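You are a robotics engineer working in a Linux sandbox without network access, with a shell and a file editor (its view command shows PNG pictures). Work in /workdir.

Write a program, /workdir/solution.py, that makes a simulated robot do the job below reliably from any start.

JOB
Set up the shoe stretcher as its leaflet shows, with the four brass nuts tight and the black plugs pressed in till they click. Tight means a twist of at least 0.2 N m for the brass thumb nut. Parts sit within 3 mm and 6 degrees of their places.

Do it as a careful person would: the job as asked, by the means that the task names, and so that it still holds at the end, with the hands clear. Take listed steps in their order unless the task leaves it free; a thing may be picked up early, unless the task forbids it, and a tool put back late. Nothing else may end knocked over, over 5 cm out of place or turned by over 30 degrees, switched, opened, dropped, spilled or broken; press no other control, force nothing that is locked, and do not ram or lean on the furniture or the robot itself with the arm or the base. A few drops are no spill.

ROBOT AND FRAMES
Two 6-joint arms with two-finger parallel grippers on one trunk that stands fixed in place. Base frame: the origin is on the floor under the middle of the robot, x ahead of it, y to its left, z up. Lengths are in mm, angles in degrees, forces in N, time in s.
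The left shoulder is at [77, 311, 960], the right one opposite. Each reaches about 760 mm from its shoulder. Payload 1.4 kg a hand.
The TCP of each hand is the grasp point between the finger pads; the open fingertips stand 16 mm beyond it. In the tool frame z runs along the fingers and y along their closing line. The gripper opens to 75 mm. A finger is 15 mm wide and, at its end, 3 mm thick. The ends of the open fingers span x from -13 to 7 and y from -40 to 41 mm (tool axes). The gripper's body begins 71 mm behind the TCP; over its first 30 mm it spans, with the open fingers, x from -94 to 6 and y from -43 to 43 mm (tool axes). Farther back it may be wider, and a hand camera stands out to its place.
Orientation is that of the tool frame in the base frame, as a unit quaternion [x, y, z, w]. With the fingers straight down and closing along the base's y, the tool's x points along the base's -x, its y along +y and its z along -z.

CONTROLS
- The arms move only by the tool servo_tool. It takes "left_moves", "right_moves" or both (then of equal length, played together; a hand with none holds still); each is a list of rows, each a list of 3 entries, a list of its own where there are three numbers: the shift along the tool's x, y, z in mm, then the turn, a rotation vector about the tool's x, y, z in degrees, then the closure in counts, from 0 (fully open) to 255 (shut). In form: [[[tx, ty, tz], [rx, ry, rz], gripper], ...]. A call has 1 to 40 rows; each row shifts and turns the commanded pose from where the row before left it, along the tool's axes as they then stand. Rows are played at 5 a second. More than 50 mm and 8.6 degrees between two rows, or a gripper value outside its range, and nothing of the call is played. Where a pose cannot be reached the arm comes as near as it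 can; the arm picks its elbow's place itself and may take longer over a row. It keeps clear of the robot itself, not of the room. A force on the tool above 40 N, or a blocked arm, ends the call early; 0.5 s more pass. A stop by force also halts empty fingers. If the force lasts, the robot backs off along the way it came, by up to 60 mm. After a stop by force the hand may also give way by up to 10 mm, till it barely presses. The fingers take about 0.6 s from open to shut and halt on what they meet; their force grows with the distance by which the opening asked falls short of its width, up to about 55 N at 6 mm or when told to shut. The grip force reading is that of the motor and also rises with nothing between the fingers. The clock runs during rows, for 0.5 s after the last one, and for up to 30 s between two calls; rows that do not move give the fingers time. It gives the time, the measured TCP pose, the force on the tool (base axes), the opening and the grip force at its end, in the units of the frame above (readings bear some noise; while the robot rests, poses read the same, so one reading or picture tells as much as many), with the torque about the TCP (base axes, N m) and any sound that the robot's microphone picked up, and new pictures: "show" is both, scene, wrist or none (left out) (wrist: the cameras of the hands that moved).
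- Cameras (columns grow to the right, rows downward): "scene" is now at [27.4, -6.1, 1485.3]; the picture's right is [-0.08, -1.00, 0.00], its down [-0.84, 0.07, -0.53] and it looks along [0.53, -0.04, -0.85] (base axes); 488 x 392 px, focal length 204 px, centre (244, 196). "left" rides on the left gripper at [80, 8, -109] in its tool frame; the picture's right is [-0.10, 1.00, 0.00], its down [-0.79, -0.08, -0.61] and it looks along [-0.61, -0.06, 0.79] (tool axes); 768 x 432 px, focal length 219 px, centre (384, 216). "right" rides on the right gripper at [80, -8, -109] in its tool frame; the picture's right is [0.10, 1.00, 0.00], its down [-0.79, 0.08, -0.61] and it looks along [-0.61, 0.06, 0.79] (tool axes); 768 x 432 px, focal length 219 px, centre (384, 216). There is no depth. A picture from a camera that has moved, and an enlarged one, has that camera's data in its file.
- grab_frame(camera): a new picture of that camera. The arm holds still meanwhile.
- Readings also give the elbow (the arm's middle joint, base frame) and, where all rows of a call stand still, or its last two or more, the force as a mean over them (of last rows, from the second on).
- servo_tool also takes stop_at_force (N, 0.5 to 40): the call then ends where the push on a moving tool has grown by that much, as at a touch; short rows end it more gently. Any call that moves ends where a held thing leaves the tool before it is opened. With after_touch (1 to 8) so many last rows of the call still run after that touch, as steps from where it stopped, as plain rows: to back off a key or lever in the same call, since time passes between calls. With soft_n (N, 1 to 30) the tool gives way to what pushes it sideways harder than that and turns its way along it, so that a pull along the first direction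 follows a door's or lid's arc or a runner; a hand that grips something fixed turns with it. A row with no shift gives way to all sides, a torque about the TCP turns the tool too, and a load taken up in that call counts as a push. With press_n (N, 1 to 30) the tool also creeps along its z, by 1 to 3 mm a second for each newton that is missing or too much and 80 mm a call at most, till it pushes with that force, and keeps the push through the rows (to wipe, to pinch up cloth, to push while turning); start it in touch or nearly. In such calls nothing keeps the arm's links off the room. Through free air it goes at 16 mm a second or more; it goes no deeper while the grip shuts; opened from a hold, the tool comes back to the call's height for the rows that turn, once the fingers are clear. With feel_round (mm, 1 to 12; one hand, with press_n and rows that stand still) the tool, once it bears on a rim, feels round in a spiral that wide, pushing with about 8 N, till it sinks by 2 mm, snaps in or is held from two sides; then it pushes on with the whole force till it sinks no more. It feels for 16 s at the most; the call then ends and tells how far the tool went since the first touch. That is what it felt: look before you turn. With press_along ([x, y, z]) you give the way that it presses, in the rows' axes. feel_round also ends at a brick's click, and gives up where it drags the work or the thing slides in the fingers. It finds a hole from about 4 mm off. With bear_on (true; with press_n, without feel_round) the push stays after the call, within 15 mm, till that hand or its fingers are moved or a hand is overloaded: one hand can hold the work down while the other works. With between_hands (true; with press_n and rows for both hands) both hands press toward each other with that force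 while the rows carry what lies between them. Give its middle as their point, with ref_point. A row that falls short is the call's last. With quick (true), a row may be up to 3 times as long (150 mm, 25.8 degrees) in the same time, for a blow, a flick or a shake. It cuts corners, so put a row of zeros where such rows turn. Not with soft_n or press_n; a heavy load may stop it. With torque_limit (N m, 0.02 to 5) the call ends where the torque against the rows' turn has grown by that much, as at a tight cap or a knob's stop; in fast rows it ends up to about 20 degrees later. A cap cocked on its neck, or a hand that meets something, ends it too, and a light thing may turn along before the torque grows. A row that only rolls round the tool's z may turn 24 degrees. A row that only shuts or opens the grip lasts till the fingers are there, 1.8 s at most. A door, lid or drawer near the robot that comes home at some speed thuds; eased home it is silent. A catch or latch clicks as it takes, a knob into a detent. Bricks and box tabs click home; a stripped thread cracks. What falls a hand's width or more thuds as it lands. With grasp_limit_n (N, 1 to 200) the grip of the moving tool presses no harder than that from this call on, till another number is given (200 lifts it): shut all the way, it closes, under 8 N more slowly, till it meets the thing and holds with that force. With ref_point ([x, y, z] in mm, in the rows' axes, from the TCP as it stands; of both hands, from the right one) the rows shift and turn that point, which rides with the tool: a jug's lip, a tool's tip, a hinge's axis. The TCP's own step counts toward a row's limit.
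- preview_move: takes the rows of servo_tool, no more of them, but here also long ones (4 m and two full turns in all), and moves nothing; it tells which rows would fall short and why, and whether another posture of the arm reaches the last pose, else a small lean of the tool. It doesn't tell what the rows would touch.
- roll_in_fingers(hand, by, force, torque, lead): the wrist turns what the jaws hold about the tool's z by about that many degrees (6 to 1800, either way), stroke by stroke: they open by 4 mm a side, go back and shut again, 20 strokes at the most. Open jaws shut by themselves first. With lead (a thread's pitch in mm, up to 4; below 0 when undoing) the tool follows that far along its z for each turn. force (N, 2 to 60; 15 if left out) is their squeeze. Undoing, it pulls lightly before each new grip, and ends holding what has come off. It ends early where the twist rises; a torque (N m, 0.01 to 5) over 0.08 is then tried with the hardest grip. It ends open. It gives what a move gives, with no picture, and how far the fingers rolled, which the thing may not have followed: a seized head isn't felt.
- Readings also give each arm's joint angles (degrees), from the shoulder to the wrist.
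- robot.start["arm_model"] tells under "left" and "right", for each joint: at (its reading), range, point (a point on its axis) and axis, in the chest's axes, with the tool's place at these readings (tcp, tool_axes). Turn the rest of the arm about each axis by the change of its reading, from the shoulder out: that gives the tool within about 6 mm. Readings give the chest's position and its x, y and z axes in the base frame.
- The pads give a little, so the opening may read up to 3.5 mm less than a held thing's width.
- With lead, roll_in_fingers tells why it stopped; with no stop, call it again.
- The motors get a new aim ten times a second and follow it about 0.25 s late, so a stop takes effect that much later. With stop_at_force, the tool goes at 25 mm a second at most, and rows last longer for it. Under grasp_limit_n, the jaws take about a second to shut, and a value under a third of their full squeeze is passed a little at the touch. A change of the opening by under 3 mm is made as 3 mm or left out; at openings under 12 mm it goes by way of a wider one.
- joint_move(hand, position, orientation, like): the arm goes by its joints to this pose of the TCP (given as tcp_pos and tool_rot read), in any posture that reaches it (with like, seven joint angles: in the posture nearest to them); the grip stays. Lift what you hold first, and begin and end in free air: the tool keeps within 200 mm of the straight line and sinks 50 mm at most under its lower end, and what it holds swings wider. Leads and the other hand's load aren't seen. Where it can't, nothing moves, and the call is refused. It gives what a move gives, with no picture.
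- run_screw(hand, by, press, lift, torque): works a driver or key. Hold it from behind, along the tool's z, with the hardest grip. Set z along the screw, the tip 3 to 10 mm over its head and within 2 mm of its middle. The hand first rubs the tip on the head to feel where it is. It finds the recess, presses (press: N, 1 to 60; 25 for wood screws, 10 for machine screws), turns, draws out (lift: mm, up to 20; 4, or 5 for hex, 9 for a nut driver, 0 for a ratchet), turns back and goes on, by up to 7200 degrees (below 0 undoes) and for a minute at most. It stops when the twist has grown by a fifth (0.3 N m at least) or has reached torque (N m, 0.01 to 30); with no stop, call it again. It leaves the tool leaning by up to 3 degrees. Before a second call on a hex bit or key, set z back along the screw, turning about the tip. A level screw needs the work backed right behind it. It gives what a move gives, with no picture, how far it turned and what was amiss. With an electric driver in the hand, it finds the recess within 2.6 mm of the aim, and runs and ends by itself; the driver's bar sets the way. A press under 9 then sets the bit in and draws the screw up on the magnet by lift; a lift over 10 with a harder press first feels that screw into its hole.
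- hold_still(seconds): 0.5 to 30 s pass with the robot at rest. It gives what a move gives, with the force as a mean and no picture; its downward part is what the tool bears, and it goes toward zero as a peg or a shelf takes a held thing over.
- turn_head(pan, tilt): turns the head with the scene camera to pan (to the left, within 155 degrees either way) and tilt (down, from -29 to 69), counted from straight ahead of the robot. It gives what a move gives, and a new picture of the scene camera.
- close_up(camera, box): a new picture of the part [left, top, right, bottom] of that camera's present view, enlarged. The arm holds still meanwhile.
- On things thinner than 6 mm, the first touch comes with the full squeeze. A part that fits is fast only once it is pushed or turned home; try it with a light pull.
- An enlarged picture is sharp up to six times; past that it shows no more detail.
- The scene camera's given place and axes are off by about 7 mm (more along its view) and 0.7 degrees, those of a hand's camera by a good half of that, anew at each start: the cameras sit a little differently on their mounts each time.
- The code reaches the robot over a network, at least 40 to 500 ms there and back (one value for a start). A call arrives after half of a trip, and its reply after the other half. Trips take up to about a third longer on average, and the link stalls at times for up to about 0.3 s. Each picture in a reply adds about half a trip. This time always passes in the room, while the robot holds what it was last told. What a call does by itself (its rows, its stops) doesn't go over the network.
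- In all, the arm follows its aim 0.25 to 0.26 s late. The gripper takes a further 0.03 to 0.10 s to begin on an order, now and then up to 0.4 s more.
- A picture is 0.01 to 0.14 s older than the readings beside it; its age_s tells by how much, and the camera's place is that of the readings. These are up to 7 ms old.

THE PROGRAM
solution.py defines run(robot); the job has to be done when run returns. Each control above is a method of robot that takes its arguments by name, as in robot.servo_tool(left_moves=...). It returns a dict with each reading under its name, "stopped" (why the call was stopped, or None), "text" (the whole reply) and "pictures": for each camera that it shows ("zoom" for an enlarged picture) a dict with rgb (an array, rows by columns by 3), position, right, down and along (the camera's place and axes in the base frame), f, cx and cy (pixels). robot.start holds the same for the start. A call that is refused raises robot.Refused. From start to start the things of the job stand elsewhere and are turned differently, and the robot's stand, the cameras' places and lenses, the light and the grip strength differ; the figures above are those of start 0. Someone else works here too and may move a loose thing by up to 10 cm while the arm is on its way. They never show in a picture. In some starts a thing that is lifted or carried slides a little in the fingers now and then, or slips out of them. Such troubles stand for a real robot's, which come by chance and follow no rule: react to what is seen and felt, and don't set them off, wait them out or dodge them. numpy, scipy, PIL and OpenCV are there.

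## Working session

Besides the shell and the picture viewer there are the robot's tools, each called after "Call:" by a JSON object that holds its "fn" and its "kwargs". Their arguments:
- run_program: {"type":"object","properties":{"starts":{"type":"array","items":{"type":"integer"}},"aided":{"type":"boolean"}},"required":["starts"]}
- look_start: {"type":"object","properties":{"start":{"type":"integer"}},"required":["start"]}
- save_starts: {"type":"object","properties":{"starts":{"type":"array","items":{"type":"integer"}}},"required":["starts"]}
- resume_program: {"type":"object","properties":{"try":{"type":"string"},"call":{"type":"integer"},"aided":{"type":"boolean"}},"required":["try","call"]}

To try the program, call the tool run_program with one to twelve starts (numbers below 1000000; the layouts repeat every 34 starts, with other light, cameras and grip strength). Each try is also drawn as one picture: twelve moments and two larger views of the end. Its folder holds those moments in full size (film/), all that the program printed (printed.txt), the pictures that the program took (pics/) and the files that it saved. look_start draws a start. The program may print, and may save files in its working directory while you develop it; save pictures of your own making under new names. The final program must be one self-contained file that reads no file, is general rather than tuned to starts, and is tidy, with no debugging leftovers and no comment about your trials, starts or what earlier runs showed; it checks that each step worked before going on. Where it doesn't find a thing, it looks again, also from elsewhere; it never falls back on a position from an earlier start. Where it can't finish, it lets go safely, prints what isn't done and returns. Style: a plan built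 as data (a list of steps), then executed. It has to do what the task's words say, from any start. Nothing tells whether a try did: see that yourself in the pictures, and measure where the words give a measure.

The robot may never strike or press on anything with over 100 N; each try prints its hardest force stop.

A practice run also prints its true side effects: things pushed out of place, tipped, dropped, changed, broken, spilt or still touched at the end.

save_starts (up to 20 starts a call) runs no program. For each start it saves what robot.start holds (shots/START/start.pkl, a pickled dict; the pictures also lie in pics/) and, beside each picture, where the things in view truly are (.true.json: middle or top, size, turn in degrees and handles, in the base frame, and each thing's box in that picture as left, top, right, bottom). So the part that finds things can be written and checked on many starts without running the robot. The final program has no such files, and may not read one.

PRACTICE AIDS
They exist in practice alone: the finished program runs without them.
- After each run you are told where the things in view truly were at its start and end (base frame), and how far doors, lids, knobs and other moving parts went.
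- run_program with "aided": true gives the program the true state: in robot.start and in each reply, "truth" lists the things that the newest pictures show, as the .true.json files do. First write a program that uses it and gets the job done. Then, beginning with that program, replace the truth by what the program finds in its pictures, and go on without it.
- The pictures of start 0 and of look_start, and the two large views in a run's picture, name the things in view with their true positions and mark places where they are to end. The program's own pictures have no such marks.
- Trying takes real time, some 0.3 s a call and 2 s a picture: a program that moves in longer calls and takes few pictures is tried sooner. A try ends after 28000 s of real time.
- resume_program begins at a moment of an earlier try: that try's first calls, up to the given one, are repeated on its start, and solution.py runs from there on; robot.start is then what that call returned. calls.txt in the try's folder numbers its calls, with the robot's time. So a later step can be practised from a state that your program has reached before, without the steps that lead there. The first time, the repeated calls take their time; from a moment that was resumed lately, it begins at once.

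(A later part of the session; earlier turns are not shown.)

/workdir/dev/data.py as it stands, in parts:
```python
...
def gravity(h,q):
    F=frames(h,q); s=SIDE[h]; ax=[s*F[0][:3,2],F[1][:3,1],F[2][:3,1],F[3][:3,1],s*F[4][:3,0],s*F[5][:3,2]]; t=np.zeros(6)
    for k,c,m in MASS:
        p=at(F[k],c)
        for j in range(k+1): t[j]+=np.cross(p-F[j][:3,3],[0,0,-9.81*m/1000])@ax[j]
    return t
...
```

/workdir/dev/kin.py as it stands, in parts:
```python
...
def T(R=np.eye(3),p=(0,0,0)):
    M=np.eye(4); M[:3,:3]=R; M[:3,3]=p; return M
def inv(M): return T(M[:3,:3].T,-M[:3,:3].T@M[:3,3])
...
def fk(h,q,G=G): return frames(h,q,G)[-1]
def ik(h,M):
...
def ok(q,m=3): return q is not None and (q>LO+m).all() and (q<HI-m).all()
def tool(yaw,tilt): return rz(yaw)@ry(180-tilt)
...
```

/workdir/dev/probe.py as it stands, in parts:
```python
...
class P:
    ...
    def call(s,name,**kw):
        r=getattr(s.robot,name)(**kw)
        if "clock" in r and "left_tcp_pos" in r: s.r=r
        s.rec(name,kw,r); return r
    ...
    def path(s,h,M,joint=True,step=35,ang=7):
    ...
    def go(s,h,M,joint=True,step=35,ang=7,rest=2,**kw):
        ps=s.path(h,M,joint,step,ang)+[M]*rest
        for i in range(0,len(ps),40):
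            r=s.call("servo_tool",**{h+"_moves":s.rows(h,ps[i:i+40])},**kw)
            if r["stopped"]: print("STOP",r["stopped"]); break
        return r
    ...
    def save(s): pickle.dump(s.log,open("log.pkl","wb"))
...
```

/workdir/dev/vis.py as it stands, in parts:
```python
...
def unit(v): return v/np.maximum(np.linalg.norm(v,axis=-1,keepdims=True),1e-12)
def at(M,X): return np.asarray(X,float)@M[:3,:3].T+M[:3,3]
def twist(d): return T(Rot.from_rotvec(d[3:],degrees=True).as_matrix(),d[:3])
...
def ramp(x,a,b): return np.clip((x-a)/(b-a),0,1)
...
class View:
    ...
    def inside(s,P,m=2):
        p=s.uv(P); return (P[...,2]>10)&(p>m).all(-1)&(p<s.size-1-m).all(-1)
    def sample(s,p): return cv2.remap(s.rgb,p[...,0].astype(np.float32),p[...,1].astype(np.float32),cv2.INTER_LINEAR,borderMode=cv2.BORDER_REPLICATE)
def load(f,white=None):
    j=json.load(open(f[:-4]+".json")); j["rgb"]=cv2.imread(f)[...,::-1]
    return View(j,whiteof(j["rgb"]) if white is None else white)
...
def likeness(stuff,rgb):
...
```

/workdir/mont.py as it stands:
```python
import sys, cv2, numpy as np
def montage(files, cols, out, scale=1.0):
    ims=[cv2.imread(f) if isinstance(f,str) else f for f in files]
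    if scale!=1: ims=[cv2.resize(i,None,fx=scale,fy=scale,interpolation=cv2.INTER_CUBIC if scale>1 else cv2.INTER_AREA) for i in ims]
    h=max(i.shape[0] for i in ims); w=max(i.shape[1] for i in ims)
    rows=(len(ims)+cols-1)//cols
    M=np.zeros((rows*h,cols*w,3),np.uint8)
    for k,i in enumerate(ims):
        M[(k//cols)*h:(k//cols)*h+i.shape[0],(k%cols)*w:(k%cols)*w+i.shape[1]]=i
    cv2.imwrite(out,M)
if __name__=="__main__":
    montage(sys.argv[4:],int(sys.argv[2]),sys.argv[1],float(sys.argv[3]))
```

View /workdir/v/a.png

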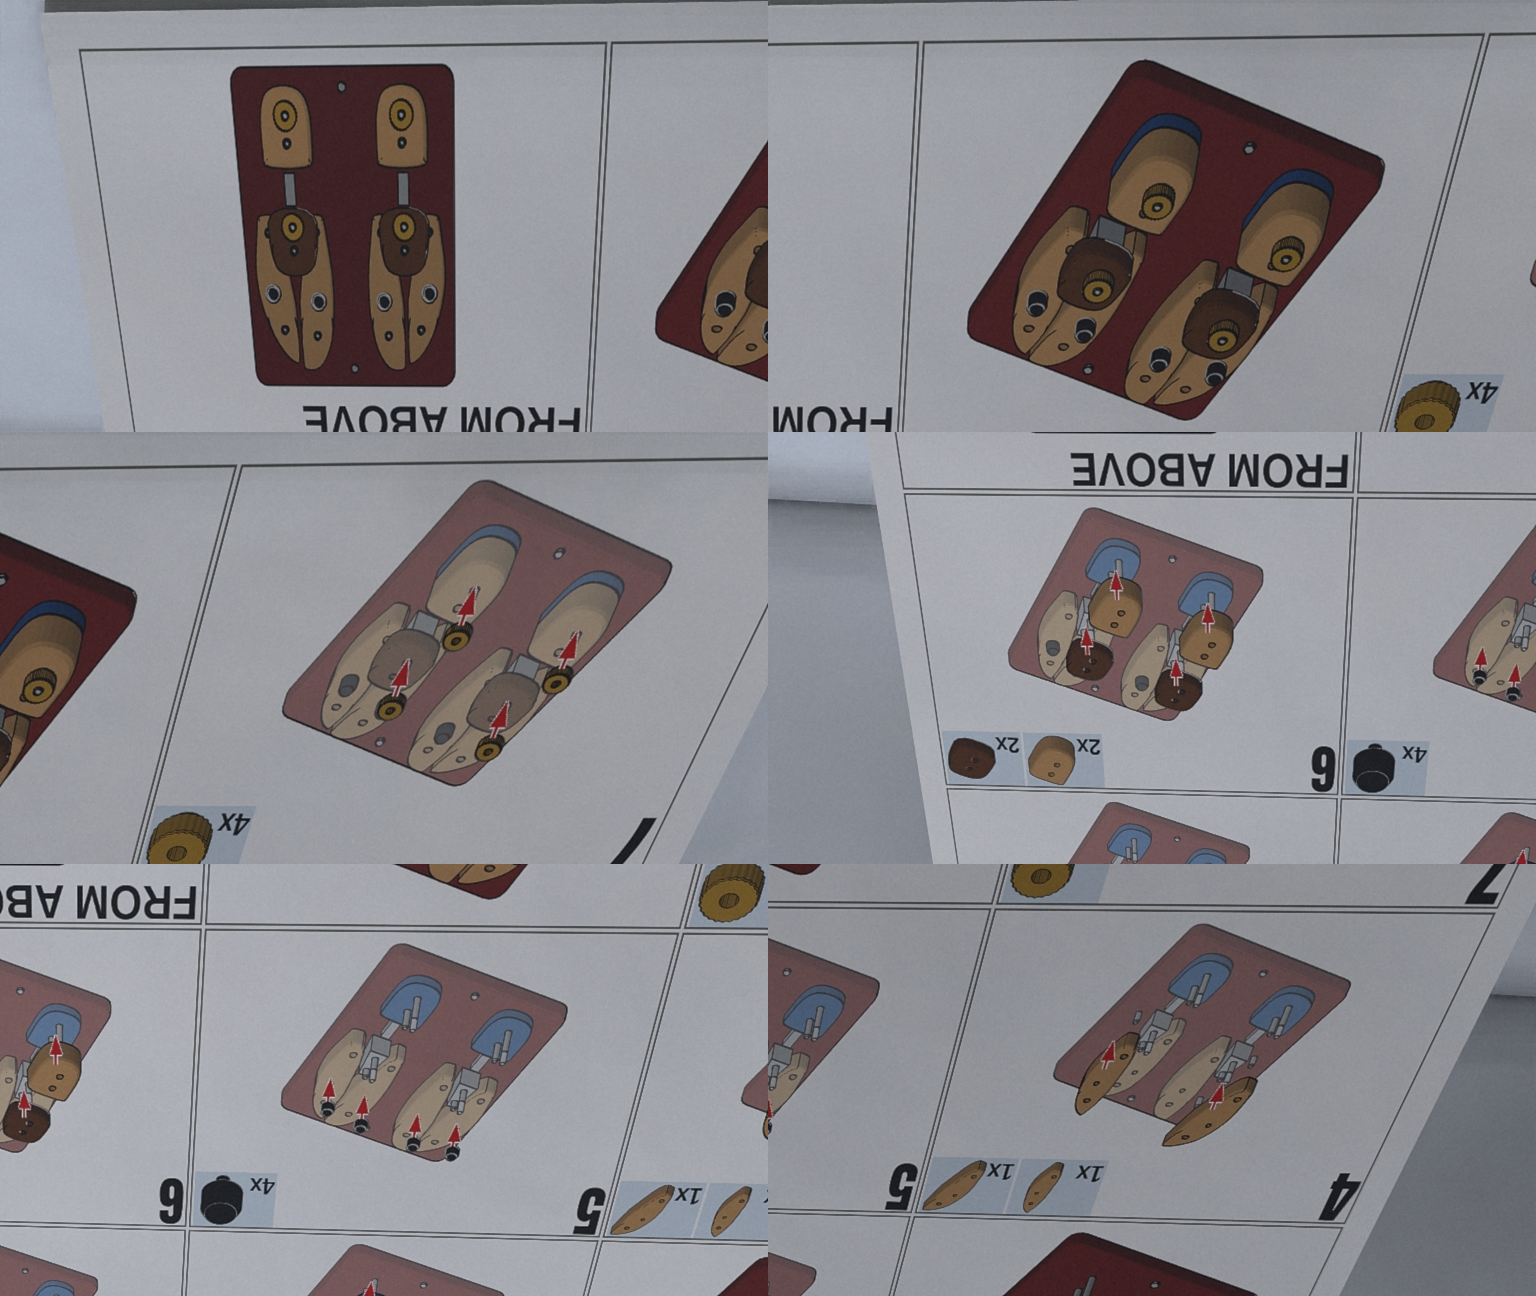

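```bash
cd /workdir/dev && cat > crops.py <<'EOF'
from vis import *
import pickle,sys
sys.path.insert(0,"/workdir"); from mont import montage
def calviews(st):
    C=pickle.load(open(f"/workdir/dev/cal_008_start{st}.pkl","rb")); out=[]
    for h in C:
        PL=C[h]["PL"]
        for d in C[h]["D"]:
            M=d["M"] if d["good"]>12 else inv(d["pred"])
            out.append((h,d["f"],M@inv(PL),d["good"]))
    return out
def things(st):
    o={}
    import glob
    for f in glob.glob(f"/workdir/shots/{st}/pics/*.true.json"):
        for t in json.load(open(f))["things"]: o[(t["name"],tuple(t["centre"]))]=t
    return list(o.values())
if __name__=="__main__":
    st=int(sys.argv[1]); V=calviews(st); ims=[]
    for t in things(st):
        if not any(k in t["name"] for k in sys.argv[2:]): continue
        c=np.array(t["centre"]); cand=[]
        for h,f,M,g in V:
            P=at(M,c); 
            if P[2]<30: continue
            uv=218.9*P[:2]/P[2]+[384,216]; r=218.9*(max(t["size"])/2+10)/P[2]
            if r<uv[0]<768-r and r<uv[1]<432-r*0.5: cand.append((P[2],f,uv,r))
        cand.sort(key=lambda x:x[0]); print(t["name"],len(cand),[round(x[0]) for x in cand[:6]])
        for z,f,uv,r in cand[:6]:
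            im=cv2.imread(f); A=np.array([[125/r,0,125-uv[0]*125/r],[0,125/r,125-uv[1]*125/r]]); ims.append(cv2.warpAffine(im,A,(250,250),flags=cv2.INTER_CUBIC))
        ims+= [np.zeros((250,250,3),np.uint8)]*(6-len(cand[:6]))
    montage(ims,6,"/workdir/v/a.png")
EOF
python3 crops.py 7 heel instep
```

```text
instep block 58 [188, 190, 193, 197, 212, 228]
heel riser 58 [190, 197, 202, 211, 215, 220]
heel block 47 [177, 203, 206, 211, 219, 222]
instep block 64 [225, 233, 245, 268, 283, 288]
heel riser 56 [186, 194, 201, 205, 207, 220]
heel block 51 [174, 177, 190, 229, 237, 240]
```

View /workdir/v/a.png

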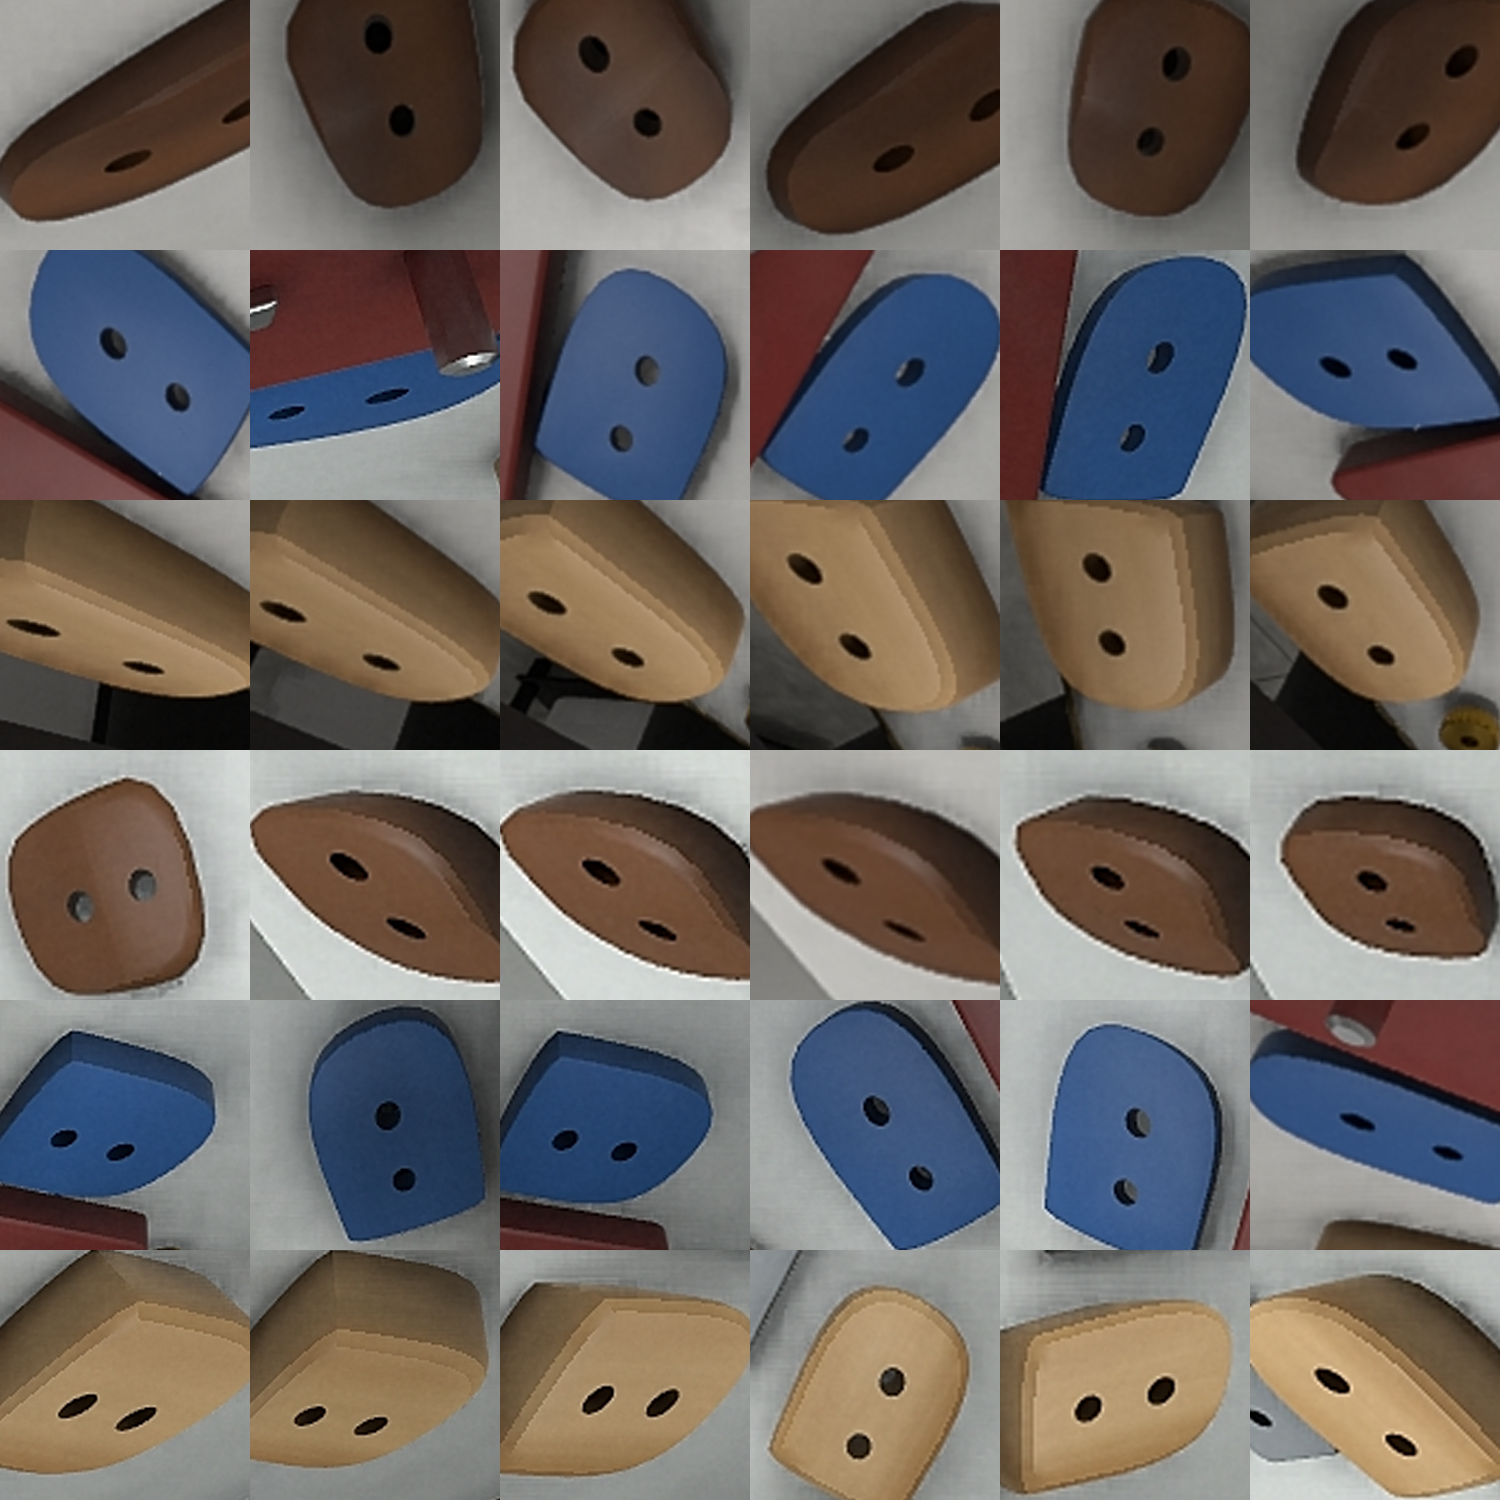

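```bash
cd /workdir/dev && python3 crops.py 7 toe wedge
```

```text
left outer toe half 69 [190, 215, 221, 221, 221, 222]
left inner toe half 83 [195, 210, 211, 217, 221, 224]
spreader wedge 43 [172, 187, 190, 253, 254, 255]
right outer toe half 62 [207, 209, 217, 242, 250, 251]
right inner toe half 73 [198, 206, 217, 220, 230, 230]
spreader wedge 70 [187, 218, 234, 260, 261, 293]
```

View /workdir/v/a.png

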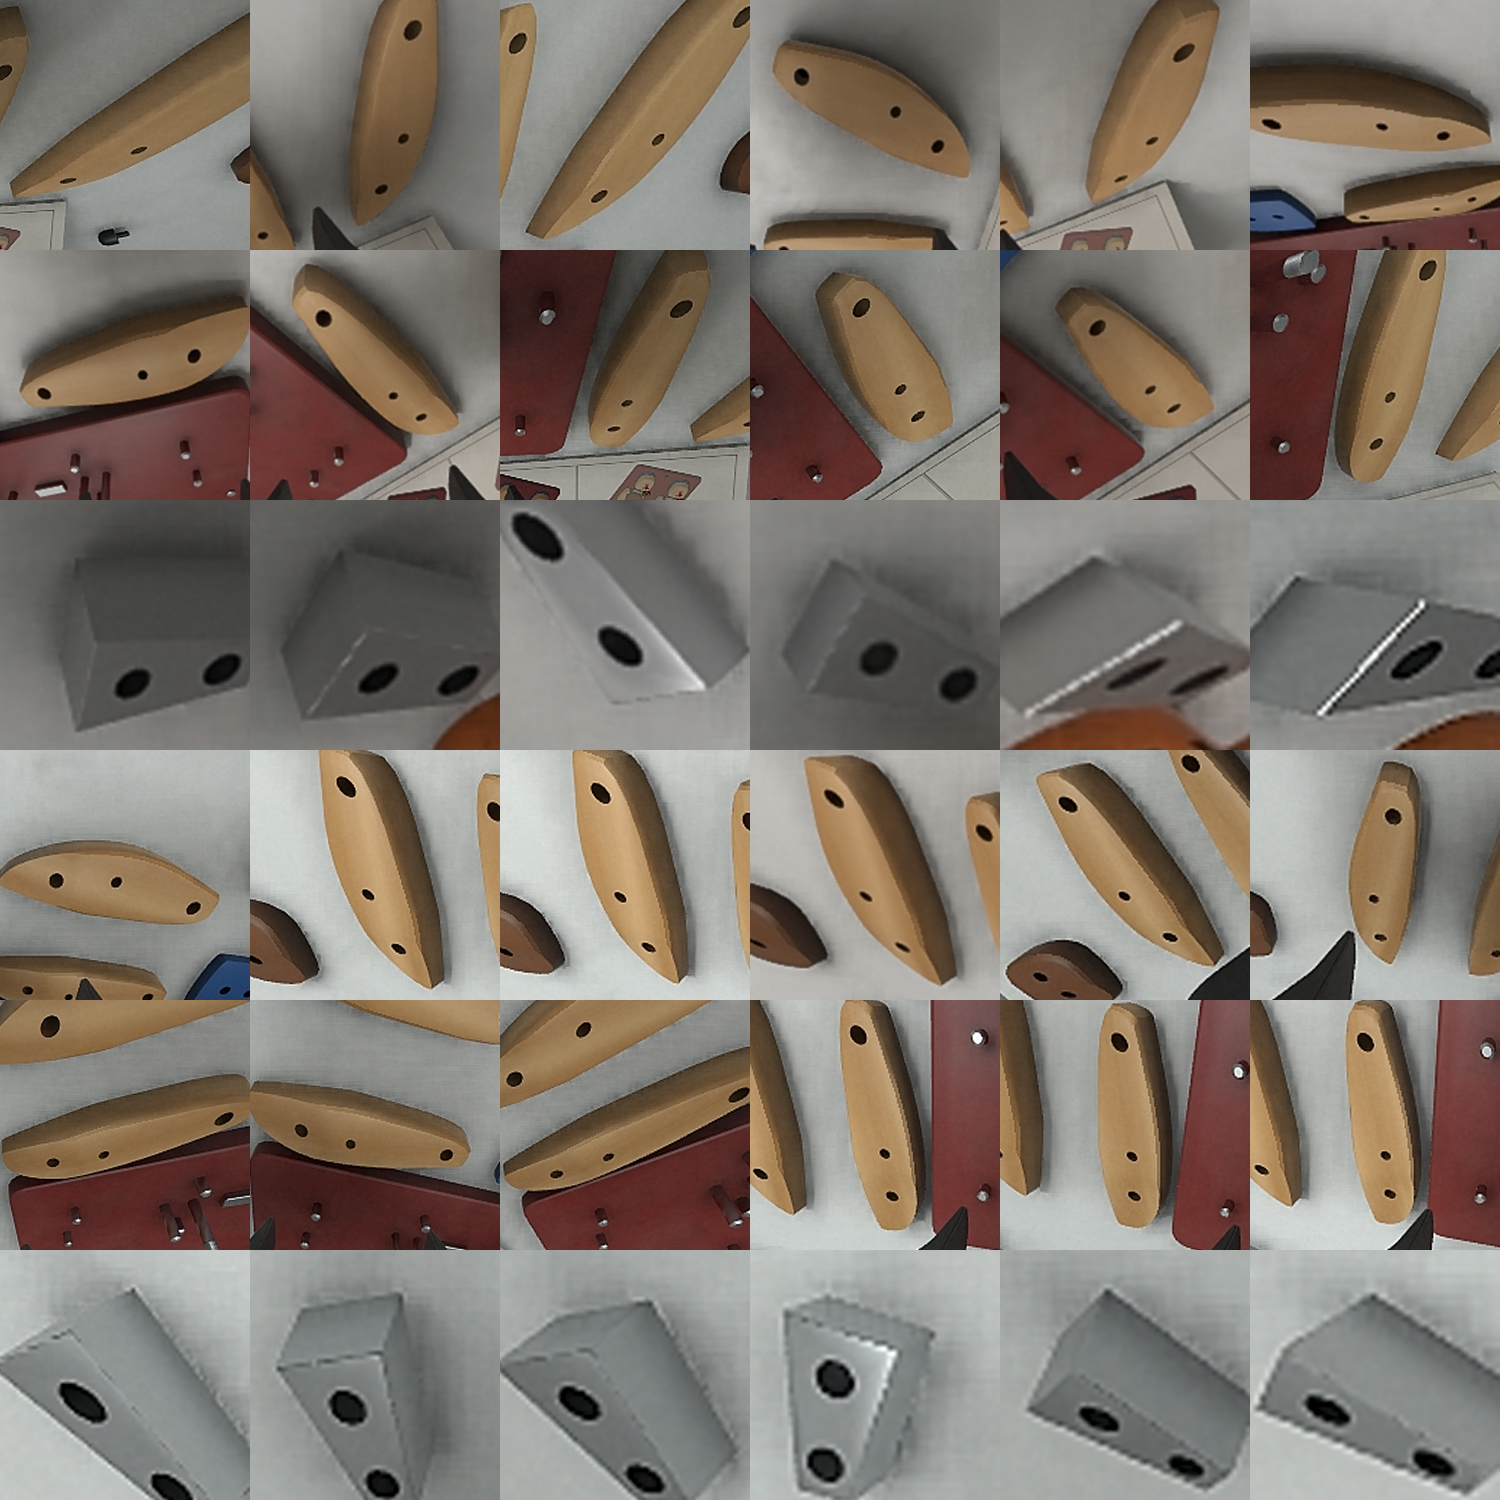

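```bash
cd /workdir/dev && cat > ortho.py <<'EOF'
from crops import *
ims=[]
for st in (3,7):
    V=[(load(f),M,g) for h,f,M,g in calviews(st) if g>12]
    for t in things(st):
        if not any(k in t["name"] for k in sys.argv[1:]): continue
        L=T(rz(t["yaw"]+90),(*t["centre"][:2],740)); H=t["size"][2]; k=3 if "toe" in t["name"] else 4
        a=t["size"][1]/2+8; b=t["size"][0]/2+8
        gx,gy=np.meshgrid(np.arange(-a,a,1/k),-np.arange(-b,b,1/k)); X=np.stack([gx,gy,gx*0+H],-1); S=[]
        for v,M,g in V:
            N=M@L; eye=inv(N)[:3,3]; P=at(N,X)
            if eye[2]/np.linalg.norm(eye)<.55 or not v.inside(P).all() or np.linalg.norm(eye)>400: continue
            S.append(v.sample(v.uv(P)))
        if len(S)<3: continue
        im=np.ascontiguousarray(np.clip(np.median(S,0)*1.2,0,255).astype(np.uint8)[...,::-1]); cv2.putText(im,f"{st} {t['name']} {len(S)}",(2,12),0,.45,(0,0,255)); ims.append(im)
montage(ims,int(4 if 'toe' not in sys.argv else 3),"/workdir/v/a.png")
EOF
python3 ortho.py heel instep wedge; cp ../v/a.png ../v/b.png; python3 ortho.py toe
```

```text
(no output)
```

View /workdir/v/b.png

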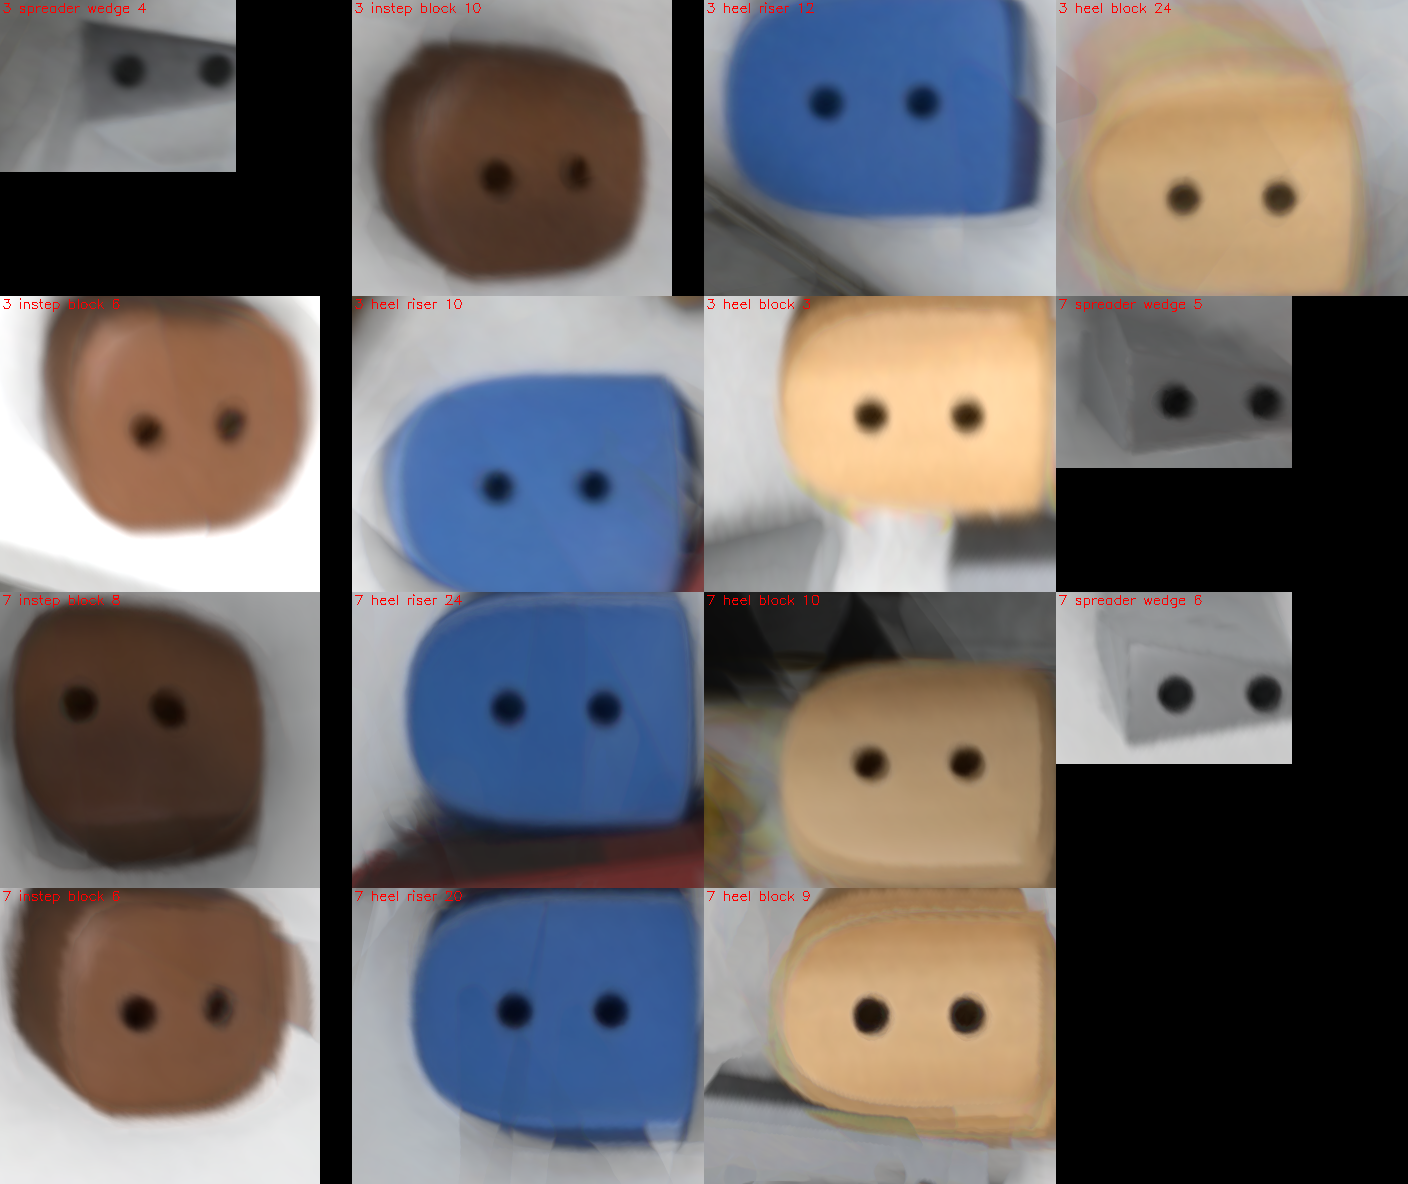

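View /workdir/v/a.png

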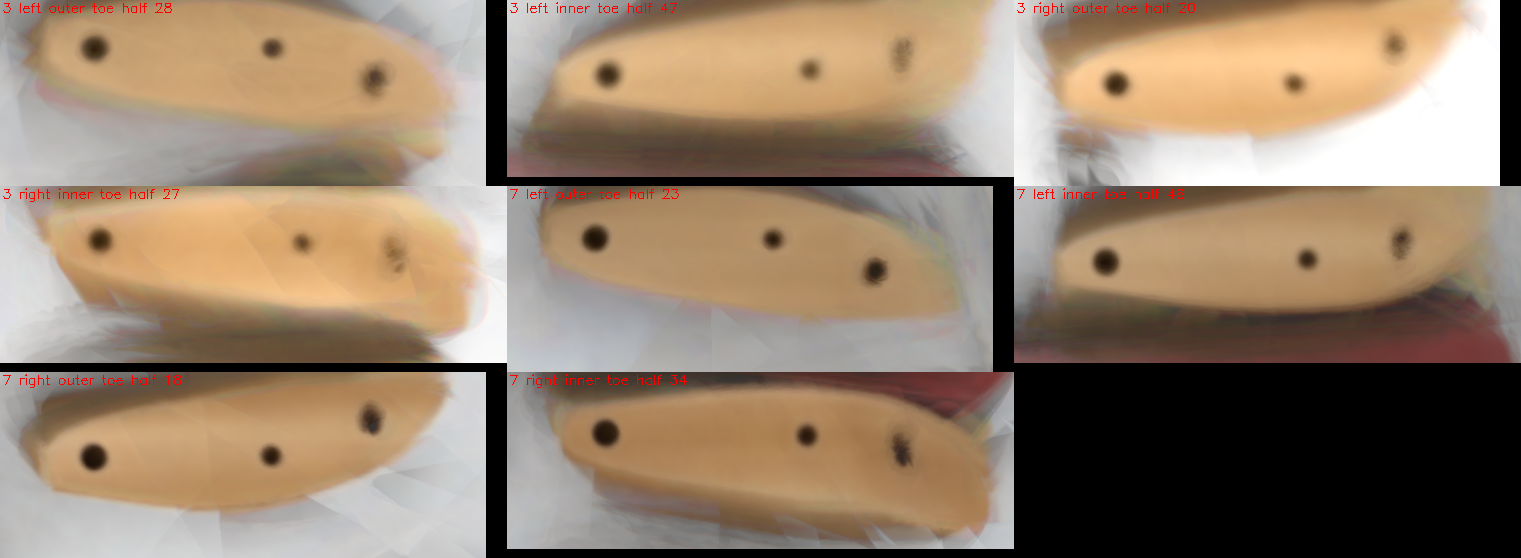

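```bash
cd /workdir/dev && cat > hull.py <<'EOF'
from crops import *
from scipy import ndimage as ni
def stuffof(n): return "blue" if "riser" in n else "brown" if "instep" in n else "steel" if "wedge" in n else "wood"
ims=[]
for st in (7,):
    V=[(load(f),M,g) for h,f,M,g in calviews(st) if g>12]
    LK={}
    for t in things(st):
        if not any(k in t["name"] for k in sys.argv[1:]): continue
        L=T(rz(t["yaw"]+90),(*t["centre"][:2],740)); H=t["size"][2]; s=stuffof(t["name"])
        a=t["size"][1]/2+12; b=t["size"][0]/2+12
        X=np.stack(np.meshgrid(np.arange(-a,a,1.),np.arange(-b,b,1.),np.arange(-5,H+6,1.),indexing="ij"),-1).astype(np.float32); S=np.zeros(X.shape[:3]); n=0
        for i,(v,M,g) in enumerate(V):
            N=M@L; eye=inv(N)[:3,3]; P=at(N,X[::8,::8,::4])
            if not v.inside(P).all() or np.linalg.norm(eye)>450: continue
            if (i,s) not in LK: LK[i,s]=ni.binary_fill_holes(likeness(s,v.rgb)>.5).astype(np.float32)
            p=v.uv(at(N,X)).astype(np.float32).reshape(X.shape[0],-1,2); m=cv2.remap(LK[i,s],p[...,0],p[...,1],cv2.INTER_LINEAR).reshape(S.shape)
            c=m[14:-14,20:-20,8:H-2].mean() if 'toe' not in t['name'] else m[40:-60,28:-28,8:H-2].mean()
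            if c<.9: continue
            S+=m; n+=1
        S/=max(n,1); k=3
        top=np.where(S>.93,X[...,2],-6).max(2); im=cv2.applyColorMap(np.uint8(np.clip((top+6)*6,0,255)),cv2.COLORMAP_TURBO).transpose(1,0,2)[::-1]
        side=np.uint8(255*ramp(S.max(1),.7,1)).T[::-1]; im=np.vstack([im,np.dstack([side]*3)])
        im=cv2.resize(im,None,fx=k,fy=k,interpolation=cv2.INTER_NEAREST); cv2.putText(im,f"{st} {t['name']} {n}",(2,12),0,.45,(255,255,255)); ims.append(im)
montage(ims,3,"/workdir/v/a.png")
EOF
time python3 hull.py toe instep "heel block"
```

```text
Traceback (most recent call last):
  File "/workdir/dev/hull.py", line 18, in <module>
    c=m[14:-14,20:-20,8:H-2].mean() if 'toe' not in t['name'] else m[40:-60,28:-28,8:H-2].mean()
                                                                   ~^^^^^^^^^^^^^^^^^^^^^
TypeError: slice indices must be integers or None or have an __index__ method

real	0m2.098s
user	0m2.025s
sys	0m0.272s
```

View /workdir/v/a.png

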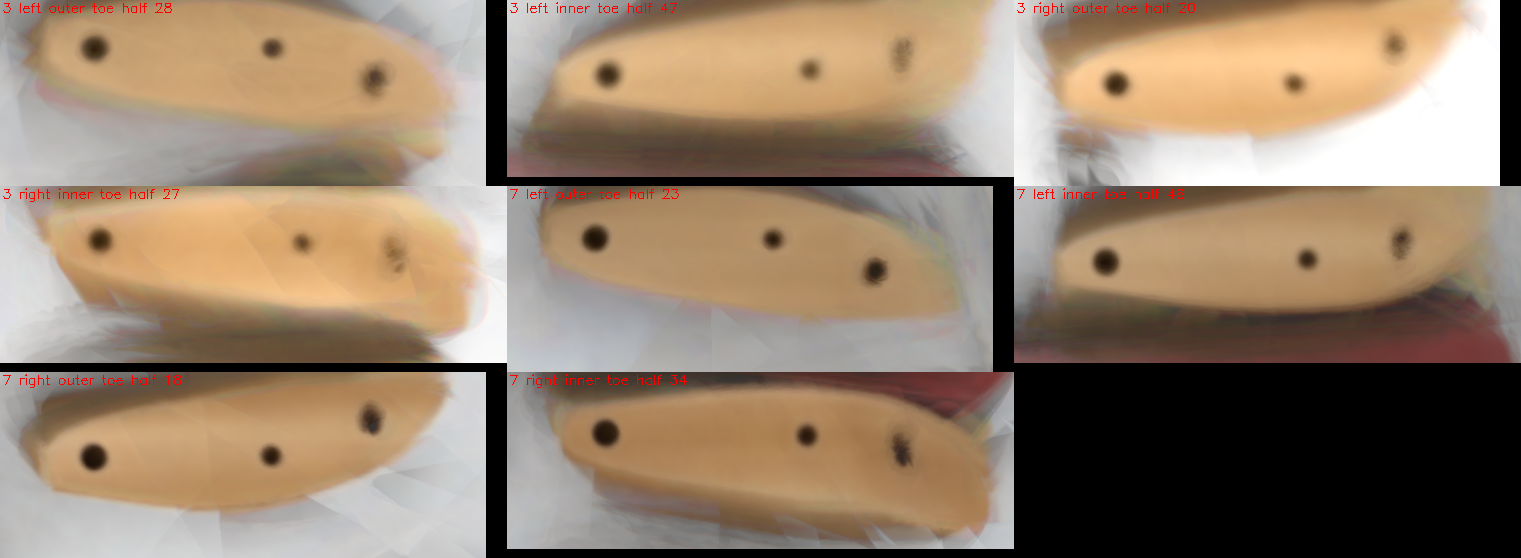

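```bash
cd /workdir/dev && sed -i 's/H=t\["size"\]\[2\]; s=/H=int(t["size"][2]); s=/; s/m\[14:-14,20:-20,8:H-2\]/m[28:-28,28:-28,8:H-2]/' hull.py && time python3 hull.py toe instep "heel block"
```

```text
real	0m6.168s
user	0m5.879s
sys	0m0.667s
```

View /workdir/v/a.png

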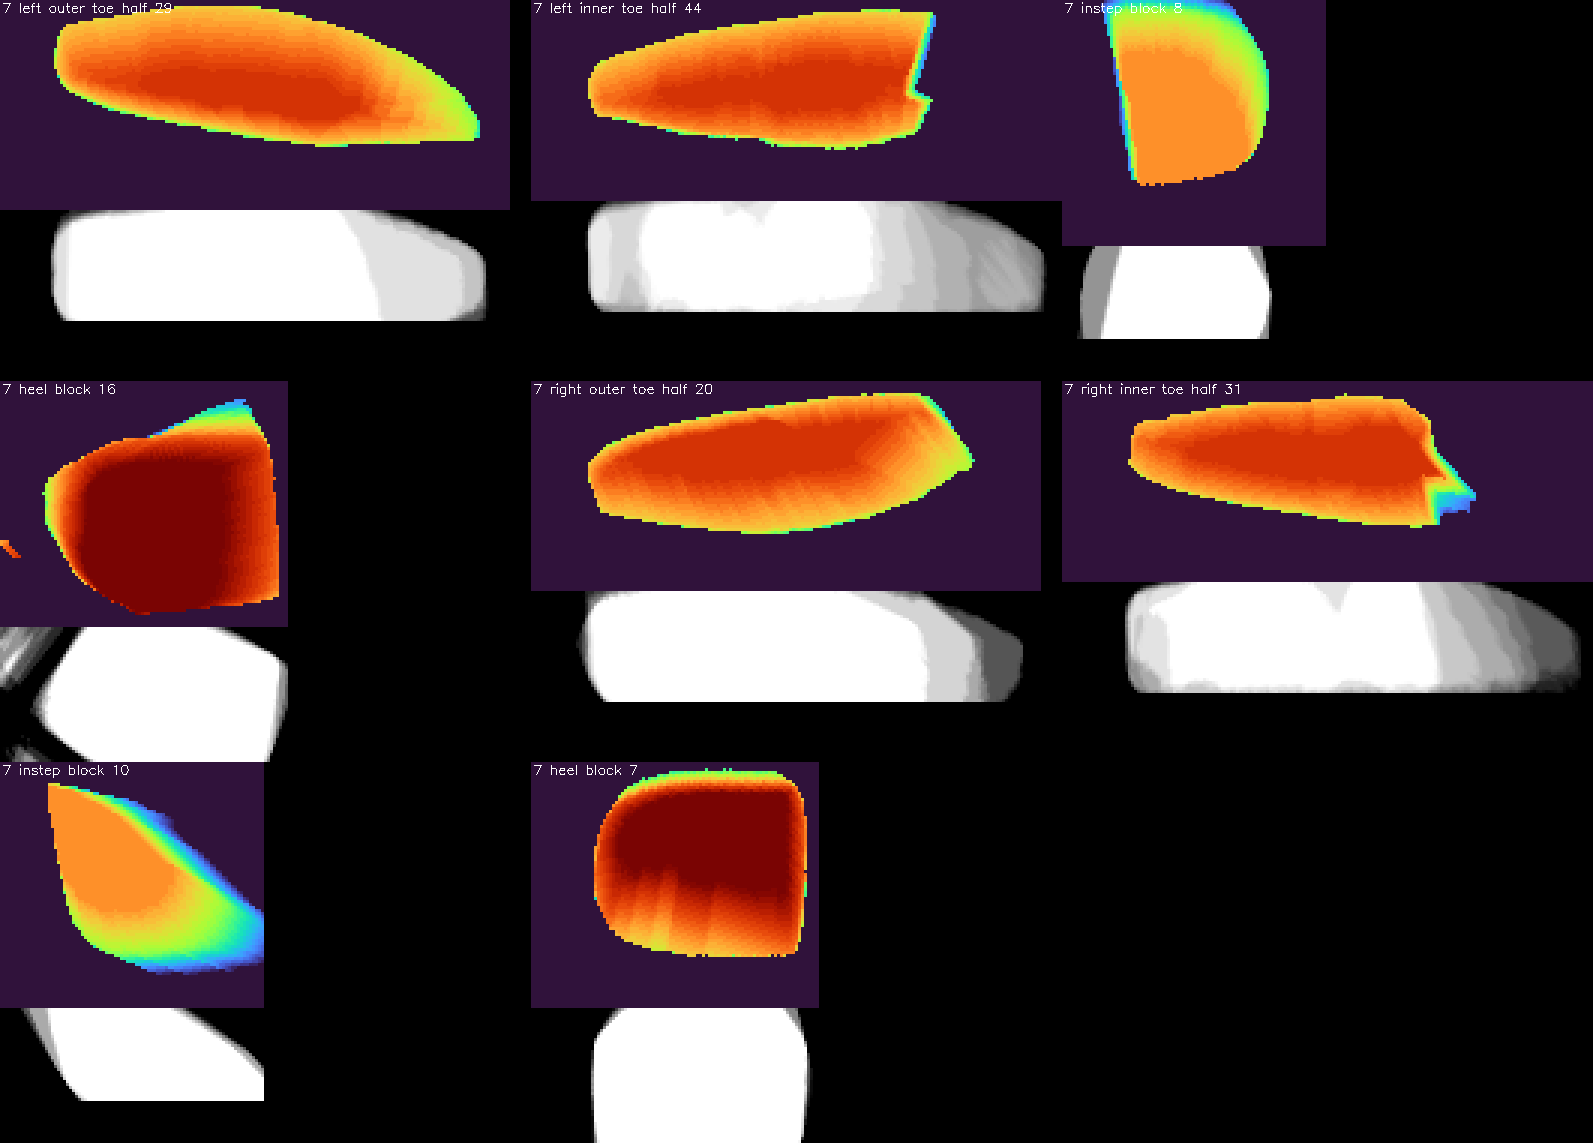

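```bash
cd /workdir && cat shots/7/pics/000_scene.true.json | python3 -c "
import json,sys
for t in json.load(sys.stdin)['things']: print(t['name'],t['centre'],t['yaw'])"; cat > solution.py <<'EOF'
import sys; sys.path.insert(0,"/workdir/dev")
from probe import *
from vis import at,twist,unit
from data import gravity
def run(robot):
    p=P(robot); h="right"; C=pickle.load(open("/workdir/dev/cal_008_start7.pkl","rb"))[h]; c=C["c"]; rng=np.random.default_rng(0)
    def cam(q): return C["PL"]@inv(C["PL"]@twist(c[24:30]))@fk(h,q+c[:6]+c[6:12]*gravity(h,q))@C["mount"]@twist(c[18:24])
    parts=[((446,-263,753),85),((444,-177,753),85),((606,-311,753),35),((512,-376,750),45),((295,-188,746),48),((311,-308,757),52)]
    p.go(h,T(tool(0,10),(380,-280,930)))
    for X,R in parts:
        X=np.array(X,float); cand=[]
        while len(cand)<300:
            M=T(tool(rng.uniform(-118,118),rng.uniform(-35,70)),X+[*rng.uniform(-220,220,2),rng.uniform(55,170)])
            q=ik(h,M)
            if not ok(q,6) or q[2]<30 or M[0,3]>590 or M[0,3]<200 or M[1,3]<-520: continue
            K=cam(q); e=K[:3,3]
            if M[1,3]>-190 and M[2,3]<860 or e[2]<(830 if e[1]<-190 else 880) or e[0]>590: continue
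            P_=at(inv(K),X); d=np.linalg.norm(P_)
            if not 120+R*.6<d<190+R*.8 or P_[2]<.5*d: continue
            u=219*P_[:2]/P_[2]; r=219*R/P_[2]
            if abs(u[0])+r>330 or u[1]-r<-216 or u[1]+r>(200 if abs(u[0])<40 else 30): continue
            cand.append((M,q,unit(e-X),u,r))
        pick=[int(np.argmin([x[2][2] for x in cand]))]
        while len(pick)<11: pick.append(int(np.argmax([min(np.linalg.norm(x[2]-cand[k][2]) for k in pick)*(1.3-x[2][2]*.5) for x in cand])))
        pick.sort(key=lambda k:cand[k][1][5])
        for k in pick:
            M,q,_,u,r=cand[k]
            for N in (p.cmd[h],M):
                U=N.copy(); U[2,3]=max(U[2,3],900)
                if ok(ik(h,U),0): p.go(h,U,rest=0)
            p.go(h,M,rest=4); r=r*1.1; w=r*768/432
            w,r=min(w,384),min(r,216); u=np.clip(u+[384,216],[w,r],[768-w,432-r])
            p.call("close_up",camera=h,box=[int(u[0]-w),int(u[1]-r),int(u[0]+w),int(u[1]+r)]); p.log[-1]["part"]=X; p.log[-1]["state"]={k:v for k,v in p.r.items() if k!="pictures"}
    U=p.cmd[h].copy(); U[2,3]=920; p.go(h,U)
    p.save()
EOF
```

```text
left outer toe half [448.0, 246.0, 753.0] -103.0
left inner toe half [442.0, 140.0, 753.0] -94.0
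spreader wedge [373.0, 400.0, 753.0] -6.0
instep block [484.0, 376.0, 750.0] -162.0
heel riser [286.0, 141.0, 746.0] -97.0
heel block [194.0, 226.0, 757.0] 2.0
right outer toe half [446.0, -263.0, 753.0] -99.0
right inner toe half [444.0, -177.0, 753.0] -82.0
spreader wedge [606.0, -311.0, 753.0] -27.0
instep block [512.0, -376.0, 750.0] -83.0
heel riser [295.0, -188.0, 746.0] -91.0
heel block [311.0, -308.0, 757.0] -84.0
pressure plug [608.0, 346.0, 749.0] 42.0
pressure plug [245.0, 397.0, 749.0] -87.0
brass thumb nut [196.0, -115.0, 747.0] 177.0
brass thumb nut [189.0, 151.0, 747.0] 21.0
```

Call:
{"fn": "run_program", "kwargs": {"starts": [7]}}

```text
start 7: the program ran to its end; ended at 379 s after 250 calls; force stops 0; side effects: none; picture: runs/015_start7/film.png
truly, at the start (base frame, mm): left outer toe half middle [448.0, 246.0, 753.0], turned -103.0 degrees; left inner toe half middle [442.0, 140.0, 753.0], turned -94.0 degrees; spreader wedge middle [373.0, 400.0, 753.0], turned -6.0 degrees; instep block middle [484.0, 376.0, 750.0], turned -162.0 degrees; heel riser middle [286.0, 141.0, 746.0], turned -97.0 degrees; heel block middle [194.0, 226.0, 757.0], turned 2.0 degrees; right outer toe half middle [446.0, -263.0, 753.0], turned -99.0 degrees; right inner toe half middle [444.0, -177.0, 753.0], turned -82.0 degrees; spreader wedge middle [606.0, -311.0, 753.0], turned -27.0 degrees; instep block middle [512.0, -376.0, 750.0], turned -83.0 degrees; heel riser middle [295.0, -188.0, 746.0], turned -91.0 degrees; heel block middle [311.0, -308.0, 757.0], turned -84.0 degrees; pressure plug middle [608.0, 346.0, 749.0], turned 42.0 degrees; pressure plug middle [245.0, 397.0, 749.0], turned -87.0 degrees; brass thumb nut middle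 [196.0, -115.0, 747.0], turned 177.0 degrees; brass thumb nut middle [189.0, 151.0, 747.0], turned 21.0 degrees
truly, at the end (base frame, mm): left outer toe half middle [448.0, 246.0, 753.0], turned -103.0 degrees; left inner toe half middle [442.0, 140.0, 753.0], turned -94.0 degrees; spreader wedge middle [373.0, 400.0, 753.0], turned -6.0 degrees; instep block middle [484.0, 376.0, 750.0], turned -162.0 degrees; heel riser middle [286.0, 141.0, 746.0], turned -97.0 degrees; heel block middle [194.0, 226.0, 757.0], turned 2.0 degrees; right outer toe half middle [446.0, -263.0, 753.0], turned -99.0 degrees; right inner toe half middle [444.0, -177.0, 753.0], turned -82.0 degrees; spreader wedge middle [606.0, -311.0, 753.0], turned -27.0 degrees; instep block middle [512.0, -376.0, 750.0], turned -83.0 degrees; heel riser middle [295.0, -188.0, 746.0], turned -91.0 degrees; heel block middle [311.0, -308.0, 757.0], turned -84.0 degrees; pressure plug middle [245.0, 397.0, 749.0], turned -87.0 degrees; brass thumb nut middle [196.0, -115.0, 747.0], turned 177.0 degrees; brass thumb nut middle [189.0, 151.0, 747.0], turned 21.0 degrees; pressure plug middle [314.0, -431.0, 749.0], turned -157.0 degrees
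```

```bash
cd /workdir && python3 - <<'EOF'
import glob,cv2
from mont import montage
fs=sorted(glob.glob("runs/015_start7/pics/*zoom.png")); print(len(fs))
ims=[cv2.imread(f)[:,130:-130] for f in fs]
montage([ims[i] for i in (0,2,4,6,8,10,11,13,15,17,19,21,22,24,26,28,30,32,33,35,37,39,41,43,55,57,59,61,63,65)],6,"v/a.png",.55)
EOF
```

```text
66
```

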